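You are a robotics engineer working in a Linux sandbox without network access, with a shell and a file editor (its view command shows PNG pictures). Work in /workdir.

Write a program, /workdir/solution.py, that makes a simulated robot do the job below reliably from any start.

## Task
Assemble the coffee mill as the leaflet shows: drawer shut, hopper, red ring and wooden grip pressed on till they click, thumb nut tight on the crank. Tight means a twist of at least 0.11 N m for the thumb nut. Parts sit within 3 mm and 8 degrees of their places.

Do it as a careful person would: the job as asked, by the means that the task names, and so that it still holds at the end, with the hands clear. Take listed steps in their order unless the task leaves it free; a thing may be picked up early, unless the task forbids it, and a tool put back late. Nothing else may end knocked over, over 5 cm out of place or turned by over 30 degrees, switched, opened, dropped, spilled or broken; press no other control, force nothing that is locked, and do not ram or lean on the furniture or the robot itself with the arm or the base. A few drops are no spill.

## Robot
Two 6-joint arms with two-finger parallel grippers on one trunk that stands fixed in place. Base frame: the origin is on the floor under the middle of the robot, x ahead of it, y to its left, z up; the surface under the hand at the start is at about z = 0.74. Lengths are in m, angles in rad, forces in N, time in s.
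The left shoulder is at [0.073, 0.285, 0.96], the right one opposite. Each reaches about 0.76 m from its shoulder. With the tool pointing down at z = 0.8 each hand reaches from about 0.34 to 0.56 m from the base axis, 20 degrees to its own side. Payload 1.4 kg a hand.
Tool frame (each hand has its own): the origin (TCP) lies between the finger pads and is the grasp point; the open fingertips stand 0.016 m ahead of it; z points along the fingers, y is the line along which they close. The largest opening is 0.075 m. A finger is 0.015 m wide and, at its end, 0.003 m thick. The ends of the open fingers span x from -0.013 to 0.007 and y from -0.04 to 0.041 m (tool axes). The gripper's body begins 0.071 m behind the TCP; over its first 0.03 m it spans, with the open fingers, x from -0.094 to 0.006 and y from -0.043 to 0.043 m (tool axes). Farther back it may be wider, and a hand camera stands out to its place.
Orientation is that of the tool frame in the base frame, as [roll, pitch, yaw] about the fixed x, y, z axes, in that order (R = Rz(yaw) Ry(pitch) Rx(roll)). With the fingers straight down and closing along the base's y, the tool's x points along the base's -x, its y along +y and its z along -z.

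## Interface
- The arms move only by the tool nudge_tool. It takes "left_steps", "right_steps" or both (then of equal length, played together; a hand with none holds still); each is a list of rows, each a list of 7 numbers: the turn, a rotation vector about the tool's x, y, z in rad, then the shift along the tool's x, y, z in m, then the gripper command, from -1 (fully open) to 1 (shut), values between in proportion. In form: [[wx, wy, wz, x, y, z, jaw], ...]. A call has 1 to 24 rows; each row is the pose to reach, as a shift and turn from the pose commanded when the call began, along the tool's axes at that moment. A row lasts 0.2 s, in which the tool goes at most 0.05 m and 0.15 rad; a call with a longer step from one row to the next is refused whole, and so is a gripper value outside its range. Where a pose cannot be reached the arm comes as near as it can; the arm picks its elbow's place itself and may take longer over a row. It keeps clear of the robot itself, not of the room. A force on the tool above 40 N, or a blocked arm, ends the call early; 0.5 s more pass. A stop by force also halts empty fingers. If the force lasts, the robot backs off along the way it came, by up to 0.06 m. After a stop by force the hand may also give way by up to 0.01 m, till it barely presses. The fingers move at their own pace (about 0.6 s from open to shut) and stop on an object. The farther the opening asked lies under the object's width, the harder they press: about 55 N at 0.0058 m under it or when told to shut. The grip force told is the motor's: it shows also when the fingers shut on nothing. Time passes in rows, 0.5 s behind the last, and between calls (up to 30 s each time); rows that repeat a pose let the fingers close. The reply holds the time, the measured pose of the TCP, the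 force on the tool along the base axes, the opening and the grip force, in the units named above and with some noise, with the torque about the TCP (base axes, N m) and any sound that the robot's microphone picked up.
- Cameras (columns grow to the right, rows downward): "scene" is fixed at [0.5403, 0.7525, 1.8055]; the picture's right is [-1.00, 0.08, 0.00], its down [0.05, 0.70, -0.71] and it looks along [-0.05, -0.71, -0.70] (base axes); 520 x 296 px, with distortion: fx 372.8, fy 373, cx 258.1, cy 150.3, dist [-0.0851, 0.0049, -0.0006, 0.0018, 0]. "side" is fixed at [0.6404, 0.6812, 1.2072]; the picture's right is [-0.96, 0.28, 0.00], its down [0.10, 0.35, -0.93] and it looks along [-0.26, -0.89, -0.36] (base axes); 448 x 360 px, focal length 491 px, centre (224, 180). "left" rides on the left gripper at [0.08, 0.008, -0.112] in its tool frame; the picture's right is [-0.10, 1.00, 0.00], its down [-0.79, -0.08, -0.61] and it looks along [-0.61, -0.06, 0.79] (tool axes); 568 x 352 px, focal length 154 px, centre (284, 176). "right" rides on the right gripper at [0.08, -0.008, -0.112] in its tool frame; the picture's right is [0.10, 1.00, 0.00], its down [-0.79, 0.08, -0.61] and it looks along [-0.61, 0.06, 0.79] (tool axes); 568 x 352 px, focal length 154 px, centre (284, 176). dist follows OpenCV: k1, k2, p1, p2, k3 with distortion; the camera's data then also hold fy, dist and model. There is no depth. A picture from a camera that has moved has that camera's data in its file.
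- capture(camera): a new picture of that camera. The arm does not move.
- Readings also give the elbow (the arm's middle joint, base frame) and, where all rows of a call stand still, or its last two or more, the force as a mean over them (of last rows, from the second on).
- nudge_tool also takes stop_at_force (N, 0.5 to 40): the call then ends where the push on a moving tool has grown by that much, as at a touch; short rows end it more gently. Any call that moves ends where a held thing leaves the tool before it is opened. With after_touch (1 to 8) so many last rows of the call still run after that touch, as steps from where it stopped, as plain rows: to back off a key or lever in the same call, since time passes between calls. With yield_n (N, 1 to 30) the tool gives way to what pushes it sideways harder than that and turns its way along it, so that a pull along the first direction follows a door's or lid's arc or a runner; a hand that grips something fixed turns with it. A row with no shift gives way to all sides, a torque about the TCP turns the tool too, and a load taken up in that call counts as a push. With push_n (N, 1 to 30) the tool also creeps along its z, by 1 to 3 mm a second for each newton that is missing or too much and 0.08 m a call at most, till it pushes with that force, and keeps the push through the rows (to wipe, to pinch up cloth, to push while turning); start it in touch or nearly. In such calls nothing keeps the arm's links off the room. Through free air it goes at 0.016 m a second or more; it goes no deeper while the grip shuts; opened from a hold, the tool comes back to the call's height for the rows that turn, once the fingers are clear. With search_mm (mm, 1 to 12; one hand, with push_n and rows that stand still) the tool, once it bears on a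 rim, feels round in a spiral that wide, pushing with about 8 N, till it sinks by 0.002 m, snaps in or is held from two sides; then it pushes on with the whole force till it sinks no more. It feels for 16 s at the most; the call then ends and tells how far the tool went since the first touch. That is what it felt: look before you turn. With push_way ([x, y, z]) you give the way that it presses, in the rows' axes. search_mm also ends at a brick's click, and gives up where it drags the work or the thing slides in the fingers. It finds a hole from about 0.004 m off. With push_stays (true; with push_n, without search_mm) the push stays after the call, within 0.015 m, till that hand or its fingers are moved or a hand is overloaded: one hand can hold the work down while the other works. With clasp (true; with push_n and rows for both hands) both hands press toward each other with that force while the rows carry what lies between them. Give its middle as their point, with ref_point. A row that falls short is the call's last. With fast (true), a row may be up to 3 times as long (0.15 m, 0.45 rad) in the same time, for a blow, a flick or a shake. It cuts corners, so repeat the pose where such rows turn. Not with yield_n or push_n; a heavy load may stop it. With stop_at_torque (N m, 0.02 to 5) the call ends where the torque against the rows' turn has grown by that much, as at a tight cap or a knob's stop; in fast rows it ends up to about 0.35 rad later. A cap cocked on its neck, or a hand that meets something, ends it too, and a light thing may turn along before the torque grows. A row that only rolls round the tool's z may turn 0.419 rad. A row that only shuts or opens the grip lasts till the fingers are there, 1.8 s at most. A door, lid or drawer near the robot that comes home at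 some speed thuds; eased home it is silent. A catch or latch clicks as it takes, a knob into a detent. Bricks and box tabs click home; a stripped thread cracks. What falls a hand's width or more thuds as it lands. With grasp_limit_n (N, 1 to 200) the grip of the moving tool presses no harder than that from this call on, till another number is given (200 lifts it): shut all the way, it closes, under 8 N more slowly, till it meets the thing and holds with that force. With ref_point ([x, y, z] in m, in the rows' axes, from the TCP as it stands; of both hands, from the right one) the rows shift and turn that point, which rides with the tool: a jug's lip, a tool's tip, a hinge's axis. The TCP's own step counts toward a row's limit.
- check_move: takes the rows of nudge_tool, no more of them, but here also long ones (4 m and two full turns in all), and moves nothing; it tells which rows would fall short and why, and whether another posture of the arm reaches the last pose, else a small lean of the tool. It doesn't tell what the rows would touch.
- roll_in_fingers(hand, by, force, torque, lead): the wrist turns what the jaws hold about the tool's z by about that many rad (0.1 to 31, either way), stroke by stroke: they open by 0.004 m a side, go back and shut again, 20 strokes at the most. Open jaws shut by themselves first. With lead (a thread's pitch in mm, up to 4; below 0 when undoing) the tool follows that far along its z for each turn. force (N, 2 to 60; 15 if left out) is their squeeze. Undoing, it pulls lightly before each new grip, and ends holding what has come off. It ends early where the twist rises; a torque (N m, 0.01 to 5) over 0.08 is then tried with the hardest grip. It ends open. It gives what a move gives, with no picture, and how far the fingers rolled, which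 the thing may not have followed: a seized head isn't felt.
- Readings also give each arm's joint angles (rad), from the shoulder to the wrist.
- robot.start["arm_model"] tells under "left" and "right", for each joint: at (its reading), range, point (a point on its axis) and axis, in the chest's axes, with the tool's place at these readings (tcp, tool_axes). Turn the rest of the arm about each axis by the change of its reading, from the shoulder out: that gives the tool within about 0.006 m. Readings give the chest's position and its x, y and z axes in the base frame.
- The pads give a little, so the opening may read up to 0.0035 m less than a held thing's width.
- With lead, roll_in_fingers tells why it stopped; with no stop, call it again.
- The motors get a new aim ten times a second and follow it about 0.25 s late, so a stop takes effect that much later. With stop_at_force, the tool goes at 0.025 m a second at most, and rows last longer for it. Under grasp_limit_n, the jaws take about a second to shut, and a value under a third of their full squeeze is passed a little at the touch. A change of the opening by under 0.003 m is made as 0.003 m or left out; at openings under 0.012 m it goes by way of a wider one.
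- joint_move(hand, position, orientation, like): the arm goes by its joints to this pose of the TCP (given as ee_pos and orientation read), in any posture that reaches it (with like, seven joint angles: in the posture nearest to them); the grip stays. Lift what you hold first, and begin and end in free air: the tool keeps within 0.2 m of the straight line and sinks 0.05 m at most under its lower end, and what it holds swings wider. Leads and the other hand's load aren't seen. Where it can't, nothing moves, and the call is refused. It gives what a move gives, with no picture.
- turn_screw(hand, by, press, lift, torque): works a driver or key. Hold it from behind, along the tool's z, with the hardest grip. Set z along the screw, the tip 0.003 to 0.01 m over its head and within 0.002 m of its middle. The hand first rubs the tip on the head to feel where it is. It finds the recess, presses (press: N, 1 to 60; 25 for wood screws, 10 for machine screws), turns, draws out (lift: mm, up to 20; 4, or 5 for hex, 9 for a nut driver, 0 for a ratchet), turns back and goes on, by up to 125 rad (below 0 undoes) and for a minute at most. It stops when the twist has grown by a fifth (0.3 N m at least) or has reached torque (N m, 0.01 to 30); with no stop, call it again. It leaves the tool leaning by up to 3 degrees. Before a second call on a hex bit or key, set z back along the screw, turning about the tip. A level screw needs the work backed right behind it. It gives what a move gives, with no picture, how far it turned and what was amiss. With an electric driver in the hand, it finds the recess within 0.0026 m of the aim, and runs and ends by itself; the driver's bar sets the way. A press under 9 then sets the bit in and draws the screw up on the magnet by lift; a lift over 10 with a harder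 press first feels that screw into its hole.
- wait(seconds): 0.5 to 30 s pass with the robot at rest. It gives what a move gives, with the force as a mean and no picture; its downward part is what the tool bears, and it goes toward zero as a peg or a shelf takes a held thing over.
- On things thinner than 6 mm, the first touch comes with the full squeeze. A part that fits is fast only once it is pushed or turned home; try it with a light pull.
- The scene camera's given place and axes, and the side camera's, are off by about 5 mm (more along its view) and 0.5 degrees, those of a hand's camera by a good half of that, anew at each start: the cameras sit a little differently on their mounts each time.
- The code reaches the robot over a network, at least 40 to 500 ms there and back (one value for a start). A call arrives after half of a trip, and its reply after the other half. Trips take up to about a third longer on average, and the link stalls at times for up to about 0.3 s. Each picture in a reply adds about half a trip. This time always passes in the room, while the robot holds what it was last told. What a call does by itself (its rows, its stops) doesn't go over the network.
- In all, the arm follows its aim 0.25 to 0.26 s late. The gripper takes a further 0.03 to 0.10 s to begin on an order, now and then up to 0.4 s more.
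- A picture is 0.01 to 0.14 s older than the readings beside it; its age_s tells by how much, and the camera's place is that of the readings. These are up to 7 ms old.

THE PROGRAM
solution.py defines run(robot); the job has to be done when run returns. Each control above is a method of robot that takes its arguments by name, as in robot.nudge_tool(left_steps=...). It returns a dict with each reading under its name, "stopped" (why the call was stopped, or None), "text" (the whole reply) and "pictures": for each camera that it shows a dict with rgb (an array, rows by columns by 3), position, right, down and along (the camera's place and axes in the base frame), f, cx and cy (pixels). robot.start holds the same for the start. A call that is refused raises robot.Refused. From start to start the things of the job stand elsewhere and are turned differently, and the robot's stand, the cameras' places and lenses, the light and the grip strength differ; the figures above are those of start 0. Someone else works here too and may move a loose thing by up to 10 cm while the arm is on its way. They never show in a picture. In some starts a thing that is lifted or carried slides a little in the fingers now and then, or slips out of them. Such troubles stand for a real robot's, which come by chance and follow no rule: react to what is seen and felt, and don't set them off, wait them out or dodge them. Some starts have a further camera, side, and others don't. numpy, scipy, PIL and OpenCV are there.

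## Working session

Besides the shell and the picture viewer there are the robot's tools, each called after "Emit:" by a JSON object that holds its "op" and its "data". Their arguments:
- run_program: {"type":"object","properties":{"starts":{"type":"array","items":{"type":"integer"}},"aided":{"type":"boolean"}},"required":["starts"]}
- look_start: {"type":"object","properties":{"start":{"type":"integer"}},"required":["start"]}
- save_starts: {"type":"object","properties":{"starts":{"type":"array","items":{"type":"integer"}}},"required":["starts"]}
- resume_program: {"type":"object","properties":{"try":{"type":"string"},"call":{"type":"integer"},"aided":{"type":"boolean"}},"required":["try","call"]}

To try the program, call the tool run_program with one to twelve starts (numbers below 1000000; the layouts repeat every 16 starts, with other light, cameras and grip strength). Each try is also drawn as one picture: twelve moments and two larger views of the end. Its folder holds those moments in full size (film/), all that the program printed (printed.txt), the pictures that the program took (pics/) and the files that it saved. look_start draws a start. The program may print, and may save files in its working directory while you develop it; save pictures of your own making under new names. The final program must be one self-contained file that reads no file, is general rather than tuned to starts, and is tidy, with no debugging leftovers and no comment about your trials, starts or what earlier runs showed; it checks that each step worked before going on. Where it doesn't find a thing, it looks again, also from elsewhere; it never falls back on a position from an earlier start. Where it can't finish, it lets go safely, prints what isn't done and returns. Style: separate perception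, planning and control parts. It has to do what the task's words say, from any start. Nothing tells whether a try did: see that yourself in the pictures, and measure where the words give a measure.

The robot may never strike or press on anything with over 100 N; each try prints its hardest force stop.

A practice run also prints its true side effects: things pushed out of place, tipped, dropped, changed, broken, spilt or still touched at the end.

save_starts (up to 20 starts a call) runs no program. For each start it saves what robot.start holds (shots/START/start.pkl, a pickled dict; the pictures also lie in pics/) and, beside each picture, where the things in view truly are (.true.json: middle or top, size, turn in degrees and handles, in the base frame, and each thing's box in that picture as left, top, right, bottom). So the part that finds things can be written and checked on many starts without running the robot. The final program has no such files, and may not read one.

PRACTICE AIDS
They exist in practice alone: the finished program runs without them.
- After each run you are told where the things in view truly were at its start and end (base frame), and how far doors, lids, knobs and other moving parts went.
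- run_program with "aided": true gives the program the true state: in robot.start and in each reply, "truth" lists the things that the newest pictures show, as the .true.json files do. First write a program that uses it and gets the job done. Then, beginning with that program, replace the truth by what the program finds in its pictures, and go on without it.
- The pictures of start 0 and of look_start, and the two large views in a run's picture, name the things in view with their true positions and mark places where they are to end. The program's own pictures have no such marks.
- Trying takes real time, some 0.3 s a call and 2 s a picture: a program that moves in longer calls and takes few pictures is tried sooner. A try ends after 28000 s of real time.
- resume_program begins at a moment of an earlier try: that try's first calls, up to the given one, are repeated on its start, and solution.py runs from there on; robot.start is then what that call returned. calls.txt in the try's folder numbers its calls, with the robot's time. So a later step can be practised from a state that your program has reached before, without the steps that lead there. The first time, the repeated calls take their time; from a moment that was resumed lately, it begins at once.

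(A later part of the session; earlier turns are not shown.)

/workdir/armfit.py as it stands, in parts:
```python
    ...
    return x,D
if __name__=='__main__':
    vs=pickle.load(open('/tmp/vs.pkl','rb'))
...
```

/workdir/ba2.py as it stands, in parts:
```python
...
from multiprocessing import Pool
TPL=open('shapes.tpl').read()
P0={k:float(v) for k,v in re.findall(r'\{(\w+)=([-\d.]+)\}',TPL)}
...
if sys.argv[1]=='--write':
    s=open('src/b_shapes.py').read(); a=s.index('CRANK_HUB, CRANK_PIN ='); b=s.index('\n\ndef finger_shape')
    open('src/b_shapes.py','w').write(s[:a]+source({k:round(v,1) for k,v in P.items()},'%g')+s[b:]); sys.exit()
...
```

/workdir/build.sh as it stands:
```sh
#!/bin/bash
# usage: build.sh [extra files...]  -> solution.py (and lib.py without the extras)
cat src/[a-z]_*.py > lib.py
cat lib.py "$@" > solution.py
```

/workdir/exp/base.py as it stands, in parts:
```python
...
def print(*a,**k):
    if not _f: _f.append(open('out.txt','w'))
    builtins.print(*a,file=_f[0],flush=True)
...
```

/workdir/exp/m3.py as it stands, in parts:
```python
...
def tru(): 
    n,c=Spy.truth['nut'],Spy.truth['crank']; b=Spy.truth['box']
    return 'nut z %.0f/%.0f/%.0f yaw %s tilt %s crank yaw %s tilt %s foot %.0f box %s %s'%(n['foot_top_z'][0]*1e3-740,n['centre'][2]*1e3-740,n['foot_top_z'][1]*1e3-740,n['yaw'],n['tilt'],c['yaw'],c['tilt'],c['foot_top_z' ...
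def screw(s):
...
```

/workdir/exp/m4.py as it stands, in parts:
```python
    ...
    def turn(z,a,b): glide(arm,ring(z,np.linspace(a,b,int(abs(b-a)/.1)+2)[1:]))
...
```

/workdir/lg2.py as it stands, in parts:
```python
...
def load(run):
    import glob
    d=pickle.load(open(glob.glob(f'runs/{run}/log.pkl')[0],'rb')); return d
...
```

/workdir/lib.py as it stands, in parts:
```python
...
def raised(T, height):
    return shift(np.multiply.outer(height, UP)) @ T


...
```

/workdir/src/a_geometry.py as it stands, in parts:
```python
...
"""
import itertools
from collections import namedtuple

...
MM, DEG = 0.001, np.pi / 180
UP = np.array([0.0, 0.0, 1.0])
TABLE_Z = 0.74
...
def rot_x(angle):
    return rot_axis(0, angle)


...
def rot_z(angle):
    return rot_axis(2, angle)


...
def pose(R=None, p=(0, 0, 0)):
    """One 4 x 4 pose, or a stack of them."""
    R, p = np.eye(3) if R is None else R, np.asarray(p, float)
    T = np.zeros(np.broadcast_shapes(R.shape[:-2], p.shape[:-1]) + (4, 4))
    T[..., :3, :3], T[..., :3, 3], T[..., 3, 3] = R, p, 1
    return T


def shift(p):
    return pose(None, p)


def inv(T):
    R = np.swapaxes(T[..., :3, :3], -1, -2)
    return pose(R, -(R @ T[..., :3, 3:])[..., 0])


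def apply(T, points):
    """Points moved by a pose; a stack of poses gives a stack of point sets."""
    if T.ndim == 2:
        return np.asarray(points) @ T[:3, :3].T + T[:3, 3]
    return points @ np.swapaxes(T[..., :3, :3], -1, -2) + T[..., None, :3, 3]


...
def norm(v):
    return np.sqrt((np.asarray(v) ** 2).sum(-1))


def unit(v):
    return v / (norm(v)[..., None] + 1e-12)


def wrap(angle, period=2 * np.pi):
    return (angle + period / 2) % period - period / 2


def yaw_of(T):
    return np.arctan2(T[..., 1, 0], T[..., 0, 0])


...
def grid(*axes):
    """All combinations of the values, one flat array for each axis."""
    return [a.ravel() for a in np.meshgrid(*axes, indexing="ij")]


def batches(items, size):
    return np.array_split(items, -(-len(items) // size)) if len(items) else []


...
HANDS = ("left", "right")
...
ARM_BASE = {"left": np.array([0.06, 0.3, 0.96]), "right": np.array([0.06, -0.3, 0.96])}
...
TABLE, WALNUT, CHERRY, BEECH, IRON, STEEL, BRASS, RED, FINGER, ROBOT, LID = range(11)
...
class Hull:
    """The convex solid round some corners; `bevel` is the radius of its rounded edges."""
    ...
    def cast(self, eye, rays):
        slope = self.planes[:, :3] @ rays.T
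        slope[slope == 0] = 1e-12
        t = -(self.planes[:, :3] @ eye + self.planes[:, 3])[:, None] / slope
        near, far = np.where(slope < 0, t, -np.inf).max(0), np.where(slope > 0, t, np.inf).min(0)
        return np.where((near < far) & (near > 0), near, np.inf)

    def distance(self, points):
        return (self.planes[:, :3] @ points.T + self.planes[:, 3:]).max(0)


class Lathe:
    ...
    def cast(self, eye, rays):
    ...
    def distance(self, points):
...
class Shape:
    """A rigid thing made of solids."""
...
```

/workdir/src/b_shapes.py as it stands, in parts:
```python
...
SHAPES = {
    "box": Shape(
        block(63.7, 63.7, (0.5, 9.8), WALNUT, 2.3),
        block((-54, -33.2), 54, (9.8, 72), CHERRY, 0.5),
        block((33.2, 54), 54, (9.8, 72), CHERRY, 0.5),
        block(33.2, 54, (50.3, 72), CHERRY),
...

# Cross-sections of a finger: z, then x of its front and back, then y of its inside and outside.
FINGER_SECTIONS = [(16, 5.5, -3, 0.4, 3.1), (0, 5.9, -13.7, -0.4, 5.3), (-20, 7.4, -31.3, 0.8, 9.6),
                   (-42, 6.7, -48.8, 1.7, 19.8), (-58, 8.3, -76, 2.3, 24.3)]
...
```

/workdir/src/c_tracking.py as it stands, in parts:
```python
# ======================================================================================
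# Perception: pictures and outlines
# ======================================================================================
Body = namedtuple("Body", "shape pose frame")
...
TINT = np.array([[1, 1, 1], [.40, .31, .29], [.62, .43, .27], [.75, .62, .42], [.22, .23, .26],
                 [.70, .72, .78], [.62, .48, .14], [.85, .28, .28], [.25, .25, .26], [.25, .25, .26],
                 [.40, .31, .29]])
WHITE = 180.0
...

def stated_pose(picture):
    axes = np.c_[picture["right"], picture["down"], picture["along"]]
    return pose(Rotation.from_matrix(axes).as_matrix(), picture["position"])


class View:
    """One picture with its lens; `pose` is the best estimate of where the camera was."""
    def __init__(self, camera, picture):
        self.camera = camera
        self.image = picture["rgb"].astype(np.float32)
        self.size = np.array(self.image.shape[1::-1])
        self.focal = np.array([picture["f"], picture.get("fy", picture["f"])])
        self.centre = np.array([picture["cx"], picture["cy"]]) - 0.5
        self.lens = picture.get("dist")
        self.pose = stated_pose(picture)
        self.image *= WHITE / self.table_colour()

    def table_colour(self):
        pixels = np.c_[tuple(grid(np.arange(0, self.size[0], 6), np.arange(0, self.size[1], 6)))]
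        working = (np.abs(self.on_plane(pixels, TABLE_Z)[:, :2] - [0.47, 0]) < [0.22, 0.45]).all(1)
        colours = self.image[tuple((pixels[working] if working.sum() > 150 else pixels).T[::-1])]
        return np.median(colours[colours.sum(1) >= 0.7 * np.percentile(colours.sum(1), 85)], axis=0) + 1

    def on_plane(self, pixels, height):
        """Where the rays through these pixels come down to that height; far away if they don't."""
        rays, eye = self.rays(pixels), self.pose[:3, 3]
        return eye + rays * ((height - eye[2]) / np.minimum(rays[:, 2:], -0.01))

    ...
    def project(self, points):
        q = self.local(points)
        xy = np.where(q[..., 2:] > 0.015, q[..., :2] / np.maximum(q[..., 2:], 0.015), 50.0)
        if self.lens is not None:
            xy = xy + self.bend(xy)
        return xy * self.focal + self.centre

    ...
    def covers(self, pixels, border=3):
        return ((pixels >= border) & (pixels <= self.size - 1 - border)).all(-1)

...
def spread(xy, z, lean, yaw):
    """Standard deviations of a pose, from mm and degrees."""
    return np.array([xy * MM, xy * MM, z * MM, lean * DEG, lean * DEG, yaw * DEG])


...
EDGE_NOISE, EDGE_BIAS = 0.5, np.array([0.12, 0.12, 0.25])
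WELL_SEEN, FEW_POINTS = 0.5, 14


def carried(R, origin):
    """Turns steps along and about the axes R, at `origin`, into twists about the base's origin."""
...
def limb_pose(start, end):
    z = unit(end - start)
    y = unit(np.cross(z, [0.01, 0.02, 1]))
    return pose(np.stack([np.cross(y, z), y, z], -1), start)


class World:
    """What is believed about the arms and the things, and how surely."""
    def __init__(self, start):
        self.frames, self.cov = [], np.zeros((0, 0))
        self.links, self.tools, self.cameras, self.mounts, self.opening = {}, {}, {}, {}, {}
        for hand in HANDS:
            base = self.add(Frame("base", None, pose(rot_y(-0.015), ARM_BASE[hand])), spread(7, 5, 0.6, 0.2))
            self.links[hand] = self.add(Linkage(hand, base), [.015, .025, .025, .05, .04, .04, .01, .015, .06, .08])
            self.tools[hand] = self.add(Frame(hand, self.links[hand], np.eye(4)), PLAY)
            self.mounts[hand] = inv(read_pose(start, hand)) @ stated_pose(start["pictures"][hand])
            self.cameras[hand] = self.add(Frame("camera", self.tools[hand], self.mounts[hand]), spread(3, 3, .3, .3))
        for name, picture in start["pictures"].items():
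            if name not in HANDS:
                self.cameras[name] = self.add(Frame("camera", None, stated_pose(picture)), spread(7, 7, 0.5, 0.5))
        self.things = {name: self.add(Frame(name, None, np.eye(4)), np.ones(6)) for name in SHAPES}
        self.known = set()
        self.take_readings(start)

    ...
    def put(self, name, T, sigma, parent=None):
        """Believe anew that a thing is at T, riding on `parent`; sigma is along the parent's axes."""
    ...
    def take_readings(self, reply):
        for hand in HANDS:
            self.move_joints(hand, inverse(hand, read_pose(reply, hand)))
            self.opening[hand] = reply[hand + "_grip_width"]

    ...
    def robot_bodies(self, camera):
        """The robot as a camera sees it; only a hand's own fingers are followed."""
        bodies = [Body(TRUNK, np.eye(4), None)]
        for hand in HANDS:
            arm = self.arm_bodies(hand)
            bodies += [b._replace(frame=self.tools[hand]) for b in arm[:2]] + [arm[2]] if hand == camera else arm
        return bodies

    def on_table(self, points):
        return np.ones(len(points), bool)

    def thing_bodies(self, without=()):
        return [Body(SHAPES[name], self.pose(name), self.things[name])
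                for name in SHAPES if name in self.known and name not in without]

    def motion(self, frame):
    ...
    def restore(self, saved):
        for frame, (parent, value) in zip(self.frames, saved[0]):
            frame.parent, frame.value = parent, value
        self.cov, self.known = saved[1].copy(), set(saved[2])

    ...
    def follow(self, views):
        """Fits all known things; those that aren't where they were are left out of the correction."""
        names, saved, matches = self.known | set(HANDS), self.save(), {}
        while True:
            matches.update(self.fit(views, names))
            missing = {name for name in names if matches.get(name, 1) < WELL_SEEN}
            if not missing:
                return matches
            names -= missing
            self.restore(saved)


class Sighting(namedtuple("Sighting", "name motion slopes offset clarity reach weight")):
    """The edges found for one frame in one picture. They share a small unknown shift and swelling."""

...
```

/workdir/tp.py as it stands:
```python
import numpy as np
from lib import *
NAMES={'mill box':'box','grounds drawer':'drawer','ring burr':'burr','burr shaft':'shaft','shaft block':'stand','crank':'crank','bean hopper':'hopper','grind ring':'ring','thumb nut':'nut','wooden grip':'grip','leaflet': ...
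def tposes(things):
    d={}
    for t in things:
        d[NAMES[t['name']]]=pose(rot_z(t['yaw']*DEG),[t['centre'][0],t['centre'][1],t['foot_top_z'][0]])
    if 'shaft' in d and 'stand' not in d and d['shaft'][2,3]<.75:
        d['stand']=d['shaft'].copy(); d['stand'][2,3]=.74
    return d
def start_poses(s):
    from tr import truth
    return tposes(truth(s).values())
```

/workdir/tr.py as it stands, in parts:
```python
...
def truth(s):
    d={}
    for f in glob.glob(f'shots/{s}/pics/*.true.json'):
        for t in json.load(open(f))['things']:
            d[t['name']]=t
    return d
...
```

```bash
cd /workdir
python3 - <<'E'
for f in ('src/b_shapes.py','shapes.tpl'):
    s=open(f).read()
    s=s.replace("\n# Cross-sections of a finger",'''
# The leaflet leans back from its lower edge. Its pictures: to the right and up from the middle of that edge.
LEAFLET_SLOPE = rot_x(62 * DEG)
LEAFLET = Shape(Hull([(x, y, z) for x in (-215, 215) for y, z in ((-5, 0), (140, 272), (195, 0))], TABLE))
LEAFLET_PICTURES = [[(-153, 220), (-52, 219), (49, 206), (149, 209)], [(-150, 122), (-50, 111), (51, 120), (157, 104)],
                    [(-176, 25), (-23, 38), (124, 49)]]

# Cross-sections of a finger''',1)
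    open(f,'w').write(s)
s=open('src/c_tracking.py').read()
s=s.replace('''        self.image *= WHITE / self.table_colour()
''','''        self.robot = []
        self.image *= WHITE / self.table_colour()
''')
s=s.replace('''    def on_plane(self''','''    @functools.cached_property
    def tints(self):
        """The colours as parts of the colour that the table has nearby."""
        table = is_bare(self.image / WHITE)[..., None].astype(np.float32)
        sums = cv2.GaussianBlur(np.dstack([self.image * table, table]), (0, 0), 20)
        return self.image / ((sums[..., :3] + 0.01 * WHITE) / (sums[..., 3:] + 0.01))

    def tints_at(self, points):
        return cv2.remap(self.tints, self.project(points).astype(np.float32), None, cv2.INTER_LINEAR, borderValue=(1, 1, 1))

    def shows(self, points, things):
        """Which of the points lie in the picture where neither the robot nor one of these things is."""
        free = self.covers(self.project(points))
        free[free] = cast(things + self.robot, self.pose[:3, 3], unit(points[free] - self.pose[:3, 3]))[2] < 0
        return free

    def on_plane(self''')
s=s.replace('''def stated_pose(picture):''','''def colour_code(tints):
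    """Colours in a measure that is zero for the table, and in which shade counts for less than hue."""
    return np.log((tints + 0.1) / 1.1) @ (3 * np.eye(3) - 2 / 3)


def is_bare(tints):
    code = colour_code(tints)
    return (code.mean(-1) > -0.36) & (code.std(-1) < 0.17)


def stated_pose(picture):''')
s=s.replace('''        self.known = set()
''','''        self.known, self.fixtures = set(), []
        self.table = np.ones(TABLE_GRID.shape[:2], bool)
''')
s=s.replace('''        return np.ones(len(points), bool)
''','''        """Which of the stacked point sets lie wholly over the table."""
        cells = np.clip((points - TABLE_GRID[0, 0])[..., :2] // CELL, 0, np.array(self.table.shape) - 1).astype(int)
        return self.table[cells[..., 0], cells[..., 1]].all(-1)
''')
s=s.replace('''                for name in SHAPES if name in self.known and name not in without]
''','''                for name in SHAPES if name in self.known and name not in without] + self.fixtures

    def group(self, name):
        """The thing and all that rides on it."""
        return [name] + [rider for other, frame in self.things.items() if frame.parent is self.things[name]
                         for rider in self.group(other)]
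''')
s=s.replace("WELL_SEEN, FEW_POINTS = 0.5, 14\n","WELL_SEEN, FEW_POINTS = 0.5, 14\nCELL = 5 * MM\nTABLE_GRID = np.stack(np.meshgrid(np.arange(0.1, 0.95, CELL), np.arange(-0.85, 0.85, CELL), TABLE_Z, indexing=\"ij\"), -1)[:, :, 0]\n")
s=s.replace('''            if not missing:
                return matches
            names -= missing
            self.restore(saved)
''','''            if not missing:
                break
            names -= missing
            self.restore(saved)
        for view in views:
            view.pose, view.robot = self.cameras[view.camera].pose, self.robot_bodies(view.camera)
        return matches
''')
open('src/c_tracking.py','w').write(s)
s=open('src/a_geometry.py').read()
s=s.replace("import itertools\n","import functools\nimport itertools\n")
open('src/a_geometry.py','w').write(s)
E
cat > src/d_finding.py <<'E'

# ======================================================================================
# Perception: finding things by their colours
# ======================================================================================

Find = namedtuple("Find", "score pose")
SEARCH_YAWS = {"box": range(0, 360, 15), "drawer": range(0, 360, 15), "hopper": range(0, 180, 15),
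               "stand": range(0, 90, 15), "crank": range(0, 360, 12), "burr": range(0, 180, 15)}
PATCH_STEPS, DRAWING = np.arange(-30, 31) / 14, np.s_[12:-12, 12:-12]


def disc(radius):
    return cv2.getStructuringElement(cv2.MORPH_ELLIPSE, (2 * radius + 1,) * 2)


def correlate(image, pattern):
    return cv2.matchTemplate(image.astype(np.float32), pattern.astype(np.float32), cv2.TM_CCORR)


class Patch:
    """The piece of a view round one spot, to be compared with drawings of a thing."""

    def __init__(self, view, centre, radius, others):
        self.eye, self.centre = view.pose[:3, 3], centre
        axes = limb_pose(self.eye, centre)[:3, :2]
        self.points = centre + radius * np.stack(np.meshgrid(PATCH_STEPS, PATCH_STEPS), -1) @ axes.T
        cell = norm(np.diff(view.project(self.points[30, 30:32]), axis=0))[0] + 1e-6
        self.blur = np.hypot(0.7, min(0.7 / cell, 3))
        self.free = view.shows(self.points, others)
        self.worth = self.free[20:41, 20:41].mean() ** 2 * min(cell, 1.5)
        self.seen = colour_code(cv2.GaussianBlur(view.tints_at(self.points), (0, 0), 0.7)) * self.free[..., None]

    def compare(self, bodies):
        """How much of the colours these bodies explain (1: all, 0: no more than the bare table), and after what shift."""
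        rays = unit(self.points[DRAWING] - self.eye)
        material = cast(bodies, self.eye, rays.reshape(-1, 3))[1].reshape(rays.shape[:2])
        drawn = colour_code(cv2.GaussianBlur(TINT[material], (0, 0), self.blur))
        near = cv2.dilate((material != TABLE).astype(np.uint8), disc(4))
        power = (drawn ** 2).sum(-1)
        gain = 2 * correlate(self.seen, drawn) - correlate((self.seen ** 2).sum(-1), near)
        scores = gain / (0.85 * correlate(self.free, power) + 0.15 * power.sum() + 1e-6)
        row, column = np.unravel_index(scores.argmax(), scores.shape)
        ray = self.points[row + 18, column + 18] - self.eye
        return scores.max(), self.eye + ray * (self.centre[2] - self.eye[2]) / min(ray[2], -1e-3) - self.centre


class Finder:
    """Finds the table, the leaflet and things whose place isn't known."""

    def __init__(self, world):
        self.world = world

    def votes(self, views, height):
        """For each cell over the table: in how many views it is bare, and in how many something unknown is there."""
        points, bare, taken = TABLE_GRID + height * UP, 0, 0
        for view in views:
            shown, plain = view.shows(points, self.world.thing_bodies()), is_bare(view.tints_at(points))
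            bare, taken = bare + (shown & plain), taken + (shown & ~plain)
        return bare, taken

    def map_table(self, views):
        bare, taken = self.votes(views, 0)
        _, labels = cv2.connectedComponents(cv2.morphologyEx((bare > taken).astype(np.uint8), cv2.MORPH_OPEN, disc(3)))
        top = np.pad(labels == np.bincount(labels[labels > 0], minlength=2).argmax(), 40).astype(np.uint8)
        self.world.table = cv2.erode(cv2.dilate(top, disc(30)), disc(33))[40:-40, 40:-40] > 0

    def find_leaflet(self, views):
        """Looks for the place at which its pictures are dark and the gaps between them light."""
        rows = [np.array(row) for row in LEAFLET_PICTURES]
        marks = np.vstack(rows + [(row[1:] + row[:-1]) / 2 + [0, 12] for row in rows])
        signs = np.where(np.arange(len(marks)) < sum(map(len, rows)), 1, -1.5)
        marks = np.c_[marks, np.zeros(len(marks))] * MM @ LEAFLET_SLOPE.T

        def best_of(direction, distance, turn):
            places = pose(rot_z(direction)) @ pose(rot_z(turn - np.pi / 2), np.outer(distance, [1, 0, 0]) + TABLE_Z * UP)
            scores = np.zeros(len(places))
            for some in batches(np.arange(len(places)), 20000):
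                for view in views:
                    tints = view.tints_at(apply(places[some], marks))
                    scores[some] += np.clip(2.5 * (0.9 - tints[..., 2]), 0, 1) @ signs
            k = scores.argmax()
            return scores[k], places[k], (direction[k], distance[k], turn[k])

        found = best_of(*grid(np.arange(-1.3, 1.3, 0.025), np.arange(0.5, 1, 0.02), np.arange(-0.6, 0.61, 0.1)))[2]
        fine = np.linspace(-1, 1, 11)
        score, place, _ = best_of(*grid(*(at + span * fine for at, span in zip(found, (0.03, 0.03, 0.12)))))
        self.world.fixtures = [Body(LEAFLET, place, None)] if score > 8 else []
        return score

    def spots(self, views):
        """The middles of unknown things on the table, and how thick each is."""
        bare, taken = self.votes(views, 8 * MM)
        thickness = cv2.GaussianBlur(cv2.distanceTransform((taken > 1.5 * bare).astype(np.uint8), cv2.DIST_L2, 5), (0, 0), 1.5)
        in_reach = np.min([norm(TABLE_GRID[..., :2] - ARM_BASE[hand][:2]) for hand in HANDS], axis=0) < 0.82
        peaks = (thickness >= cv2.dilate(thickness, disc(4))) & (thickness > 0.3) & self.world.table & in_reach
        return TABLE_GRID[peaks], thickness[peaks] * CELL

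    def weigh(self, name, views, poses):
        """The best of these poses for a thing and its riders, shifted to where the best views show it."""
        world, shape = self.world, SHAPES[name]
        group = world.group(name)
        riders = [(SHAPES[other], inv(world.pose(name)) @ world.pose(other)) for other in group]
        centre = apply(poses, shape.middle[None]).mean((0, 1))
        patches = [Patch(view, centre, shape.radius, world.thing_bodies(group)) for view in views]
        patches = sorted([p for p in patches if p.worth > 0.03], key=lambda p: -p.worth)[:4]
        if not patches:
            return Find(np.nan, poses[0])
        worth = np.array([p.worth for p in patches])
        results = [[p.compare([(s, T @ on) for s, on in riders]) for p in patches] for T in poses]
        scores = np.array([[max(score, -0.5) for score, _ in row] for row in results]) @ worth / worth.sum()
        best = scores.argmax()
        return Find(scores[best], shift(np.median([way for _, way in results[best]], axis=0)) @ poses[best])

    def search(self, name, views, spots):
        shape, finds = SHAPES[name], []
        yaws = np.array(SEARCH_YAWS.get(name, [0])) * DEG
        for spot, thickness in zip(*spots):
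            if 0.25 * shape.half[:2].min() < thickness + 2 * MM < 1.3 * shape.radius:
                finds.append(self.weigh(name, views, pose(rot_z(yaws[yaws < np.pi][::2]), spot)))
        finds = sorted([f for f in finds if f.score > 0], key=lambda f: -f.score)[:3]
        return sorted([self.weigh(name, views, pose(rot_z(yaws), f.pose[:3, 3])) for f in finds], key=lambda f: -f.score)

E
./build.sh
cat > t7.py <<'E'
import sys,time
from lg2 import *
def survey(d,log=print):
    w=World(d['start']); F=Finder(w); truth={}
    rec=[(d['start'],View(c,p)) for c,p in d['start']['pictures'].items()]; last=d['start']
    for i,l in enumerate(d['log'][:27]):
        truth.update(tposes(l['reply'].get('truth') or []))
        if l['call']=='capture': rec.append((last,view(d,i)))
        else: last=l['reply']
    first=len(d['start']['pictures']); rec=rec[first:]+rec[:first]
    rec.sort(key=lambda r:r[1].camera!='scene')
    views=[v for _,v in rec]; prior=w.cov.copy()
    w.things['shaft'].parent=w.things['stand']; w.things['shaft'].value=shift([0,0,.005])
    per={'stand':90,'hopper':180,'burr':180,'ring':1,'nut':1,'grip':1}
    def err(n,T): return '%.0f/%.0f'%(norm(T[:2,3]-truth[n][:2,3])*1e3,wrap(yaw_of(T)-yaw_of(truth[n]),per.get(n,360)*DEG)/DEG)
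    out=[]
    def seek(n,vs,tag=''):
        fs=F.search(n,vs,F.spots(vs)); out.append(f"{n}{tag} "+','.join('%.2f'%f.score for f in fs[:2])+(' '+err(n,fs[0].pose) if fs else ''))
        if fs and fs[0].score>.5:
            w.put(n,fs[0].pose,spread(6,.1,.02,8))
            if n=='stand': w.put('shaft',raised(fs[0].pose,.005),spread(.5,.3,.7,3),w.things['stand'])
            return True
    t0=time.time()
    for p in range(2):
        for k,(r,v) in enumerate(rec):
            w.take_readings(r); m=w.follow([v])
            if p==0 and [n for n in ('box','hopper','drawer') if n not in w.known and seek(n,[v],'@%d'%k)]: w.follow([v])
    t1=time.time()
    ls=F.find_leaflet(views); F.map_table(views); t2=time.time()
    for n in ('stand','ring','nut','grip','crank','burr'): seek(n,views)
    t3=time.time()
    f=F.weigh('box',views,w.pose('box')@pose(rot_z(np.arange(4)*np.pi/2))); out.append('box '+err('box',f.pose))
    bad=[]
    for k,(r,v) in enumerate(rec):
        w.take_readings(r); m=w.follow([v]); bad+=['%s@%d %.1f'%(n,k,x) for n,x in m.items() if x<.5]
    log(' | '.join(out)); log('     leaflet %.0f'%ls,'t %.0f %.0f %.0f'%(t1-t0,t2-t1,t3-t2),' '.join(err(n,w.pose(n)) for n in SHAPES if n in w.known and n!='shaft'),bad)
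    return w,views
if __name__=='__main__':
    tops=[]
    for s in sys.argv[1:]:
        print(s,end=' '); w,views=survey(load(f'019_start{s}'))
        im=np.dstack([w.table*150]*3).astype(np.uint8)
        for b in w.thing_bodies():
            cv2.polylines(im,[cv2.convexHull(((apply(b.pose,b.shape.corners)-TABLE_GRID[0,0])[:,1::-1]/CELL).astype(np.int32))],True,(0,0,255))
        cv2.imwrite(f'v/table{s}.png',im)
E
export OMP_NUM_THREADS=1; (python3 t7.py 16 17 18 19 20 21 > /tmp/a.txt 2>&1 &  python3 t7.py 22 23 24 25 26 27 > /tmp/b.txt 2>&1; wait); cat /tmp/a.txt /tmp/b.txt
```

```text
16 box@0 0.88,0.86 7/-1 | hopper@0 0.90,0.63 2/6 | drawer@0 0.90,0.67 2/5 | stand 0.91,0.51 4/-1 | ring 0.90,0.62 9/-0 | nut 0.90,0.62 7/-0 | grip 0.92,0.38 8/-0 | crank 0.86,0.84 4/-5 | burr 0.80,0.57 2/7 | box 4/0
     leaflet 138 t 4 2 8 4/0 4/-0 2/0 3/-1 5/0 8/-0 5/0 6/-0 8/0 []
17 box@0 0.88,0.65 18/-3 | hopper@0 0.80,0.55 18/-5 | drawer@0 0.66,0.53 19/4 | stand 0.92,0.75 9/4 | ring 0.91,0.62 13/-0 | nut 0.87,0.62 10/0 | grip 0.89,0.45 8/-0 | crank 0.87,0.87 8/6 | burr 0.55,0.48 8/4 | box 19/0
     leaflet 157 t 5 3 9 10/0 12/0 8/1 9/-0 8/0 11/-0 10/0 10/-0 7/0 []
18 box@0 0.94,0.63 17/-2 | hopper@0 0.85,0.65 14/1 | drawer@0 0.79,0.79 26/-2 | stand 0.94,0.64 11/1 | ring 0.93,0.55 13/-0 | nut 0.82,0.63 10/0 | grip 0.88,0.40 10/0 | crank 0.91,0.90 13/4 | burr 0.79,0.50 13/-2 | box 13/0
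     leaflet 174 t 8 3 10 12/0 12/-0 12/1 13/0 10/0 12/-0 12/0 11/-0 11/-0 []
19 box@0 0.95,0.64 8/0 | hopper@0 0.86,0.57 13/-5 | drawer@0 0.86,0.57 5/7 | stand 0.93,0.48 6/-5 | ring 0.90,0.62 5/0 | nut 0.88,0.61 6/-0 | grip 0.90,0.45 9/0 | crank 0.86,0.86 5/-6 | burr 0.66,0.57 4/-4 | box 5/0
     leaflet 163 t 4 2 7 5/-0 3/-0 4/-0 5/1 8/-0 5/0 5/-0 6/0 8/0 []
20 box@0 0.84,0.58 13/-92 | hopper@0 0.86,0.62 10/-8 | drawer@0 0.76,0.59 10/7 | stand 0.93,0.58 4/1 | ring 0.89,0.58 5/-0 | nut 0.93,0.65 7/0 | grip 0.90,0.42 4/-0 | crank 0.92,0.92 7/2 | burr 0.72,0.50 2/-5 | box 5/-0
     leaflet 157 t 5 3 8 5/-90 3/-0 3/0 4/-0 6/-1 5/0 5/-0 7/0 5/0 []
21 box@0 0.53,0.52 763/91 | hopper@0 0.85,0.42 2/-7 | drawer@0 0.54,0.53 590/56 | stand 0.86,0.57 9/-3 | ring 0.78,0.62 7/0 | nut 0.87,0.63 2/-0 | grip 0.90,0.47 2/-0 | crank 0.87,0.86 2/6 | burr 0.78,0.48 5/4 | box 758/93
     leaflet 169 t 5 2 10 759/92 598/61 4/1 7/0 3/0 5/-0 1/-0 1/-0 2/-0 ['box@0 0.3', 'drawer@0 0.5', 'box@1 0.2', 'drawer@1 0.3', 'box@2 0.2', 'box@3 0.3', 'drawer@3 0.5', 'box@4 0.2', 'drawer@6 0.1', 'box@6 0.1', 'ring@7 0.0', 'drawer@8 0.0', 'box@8 0.1', 'ring@12 0.0', 'box@13 0.1', 'ring@13 0.4', 'ring@14 0.3', 'drawer@14 0.2', 'box@14 0.2', 'ring@15 0.2', 'drawer@17 0.1', 'box@17 0.0']
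22 box@0 0.73,0.67 11/-47 | hopper@0 0.85,0.52 1/11 | drawer@0 0.68,0.68 884/105 | stand 0.89,0.51 10/2 | ring 0.87,0.57 2/-0 | nut 0.89,0.63 2/-0 | grip 0.89,0.54 2/-0 | crank 0.92,0.91 1/4 | burr 0.83,0.53 12/-5 | box 2/43
     leaflet 170 t 7 3 11 11/-47 878/107 6/-1 4/1 2/0 1/0 1/1 1/0 2/-0 ['drawer@0 0.4', 'box@0 0.3', 'drawer@1 0.4', 'box@1 0.4', 'drawer@2 0.4', 'box@2 0.5', 'drawer@3 0.4', 'box@3 0.4', 'drawer@4 0.4', 'box@4 0.3', 'box@5 0.3', 'box@6 0.3', 'box@7 0.4', 'drawer@7 0.2', 'box@8 0.2', 'box@9 0.3', 'drawer@9 0.3', 'box@10 0.2', 'drawer@10 0.3', 'box@11 0.3', 'drawer@12 0.2', 'box@12 0.3', 'box@13 0.3', 'box@14 0.4', 'box@15 0.3', 'box@16 0.4', 'drawer@16 0.3', 'box@17 0.3', 'box@18 0.4']
23 box@0 0.91,0.73 16/-2 | hopper@0 0.86,0.58 17/0 | drawer@0 0.87,0.59 19/-8 | stand 0.92,0.48 10/4 | ring 0.90,0.57 10/-0 | nut 0.91,0.60 9/-0 | grip 0.88,0.39 10/-0 | crank 0.92,0.92 12/-1 | burr 0.82,0.42 9/-2 | box 10/0
     leaflet 142 t 4 2 8 10/0 10/0 9/-0 10/-0 10/0 10/-0 10/0 10/-0 9/0 []
24 box@0 0.85,0.66 9/-177 | hopper@0 0.82,0.62 6/0 | drawer@0 0.80,0.47 8/-1 | stand 0.91,0.61 5/-8 | ring 0.93,0.63 4/-0 | nut 0.90,0.60 6/0 | grip 0.90,0.41 7/-0 | crank 0.87,0.86 6/5 | burr 0.63,0.51 2/-3 | box 5/179
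     leaflet 171 t 4 2 9 5/179 4/-0 2/-1 5/-0 6/-0 5/-0 6/0 7/-0 7/-0 []
25 box@0 0.91,0.91 6/-1 | hopper@0 0.87,0.56 5/-1 | drawer@0 0.82,0.81 7/4 | stand 0.95,0.46 1/-1 | ring 0.90,0.62 3/-0 | nut 0.85,0.62 4/-0 | grip 0.89,0.42 4/0 | crank 0.94,0.93 4/2 | burr 0.80,0.58 2/3 | box 2/-0
     leaflet 163 t 5 2 8 2/-0 2/1 3/3 1/0 4/-1 2/0 4/0 4/-0 4/-0 []
26 box@0 0.90,0.55 8/-176 | hopper@0 0.84,0.45 3/-1 | drawer@0 0.66,0.58 610/-168 | stand 0.94,0.58 8/-4 | ring 0.90,0.60 3/-0 | nut 0.88,0.64 5/-0 | grip 0.91,0.42 4/0 | crank 0.88,0.87 2/4 | burr 0.71,0.52 9/4 | box 5/-180
     leaflet 168 t 5 3 8 5/-180 597/-172 8/0 7/1 4/-0 3/-0 3/-0 4/-0 4/0 ['drawer@0 0.4', 'drawer@1 0.4', 'drawer@6 0.3', 'drawer@8 0.2', 'drawer@13 0.4', 'drawer@14 0.3', 'drawer@16 0.3', 'drawer@17 0.3', 'drawer@18 0.3']
27 box@0 0.92,0.62 11/5 | hopper@0 0.89,0.58 12/-3 | drawer@0 0.87,0.87 9/5 | stand 0.94,0.52 7/1 | ring 0.91,0.62 4/0 | nut 0.90,0.61 6/-0 | grip 0.91,0.39 6/-0 | crank 0.87,0.52 8/6 | burr 0.77,0.56 7/-11 | box 5/-0
     leaflet 163 t 4 3 9 5/-0 7/0 6/-4 6/0 6/0 5/-0 6/0 7/0 5/0 []
```

```bash
cd /workdir && ls && wc -l src/* exp/*.py && cat build.sh o.sh
```

```text
armfit.py
ba.py
ba2.py
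build.sh
dry.py
dry2.py
exp
fingerfit.py
lg.py
lg2.py
lib.py
log.pkl
mk.sh
mkres.py
modelfit.py
mont.py
o.sh
old
out.txt
par.json
pics
runs
shape.json
shapes.tpl
shots
solution.py
src
start0
t1.py
t2.py
t3.py
t4.py
t5.py
t6.py
t7.py
top.py
tp.py
tr.py
v
   374 src/a_geometry.py
    82 src/b_shapes.py
   451 src/c_tracking.py
   122 src/d_finding.py
   254 src/e_planning.py
   103 src/f_control.py
    73 exp/base.py
    51 exp/dbg.py
    14 exp/e1.py
    28 exp/e2.py
    11 exp/e3.py
    44 exp/e4.py
    34 exp/e5.py
     4 exp/layouts.py
    82 exp/m1.py
   176 exp/m2.py
    71 exp/m3.py
    39 exp/m4.py
     9 exp/res.py
     9 exp/res14.py
    13 exp/s1.py
  2044 total
#!/bin/bash
# usage: build.sh [extra files...]  -> solution.py (and lib.py without the extras)
cat src/[a-z]_*.py > lib.py
cat lib.py "$@" > solution.py
#!/bin/bash
# o.sh RUNGLOB [from-call] [to-call]: compact out.txt
for d in runs/$1; do echo "== $d"; grep -v '^    \|^  File\|Traceback' $d/out.txt | awk -v a=${2:-0} -v b=${3:-99999} '($1+0>=a && $1+0<=b) || $1+0==0' | sed 's/  */ /g; s/est-true //g; s/\[ /[/g; s/ \]/]/g' | cut -c1-${W:-190}; done
```

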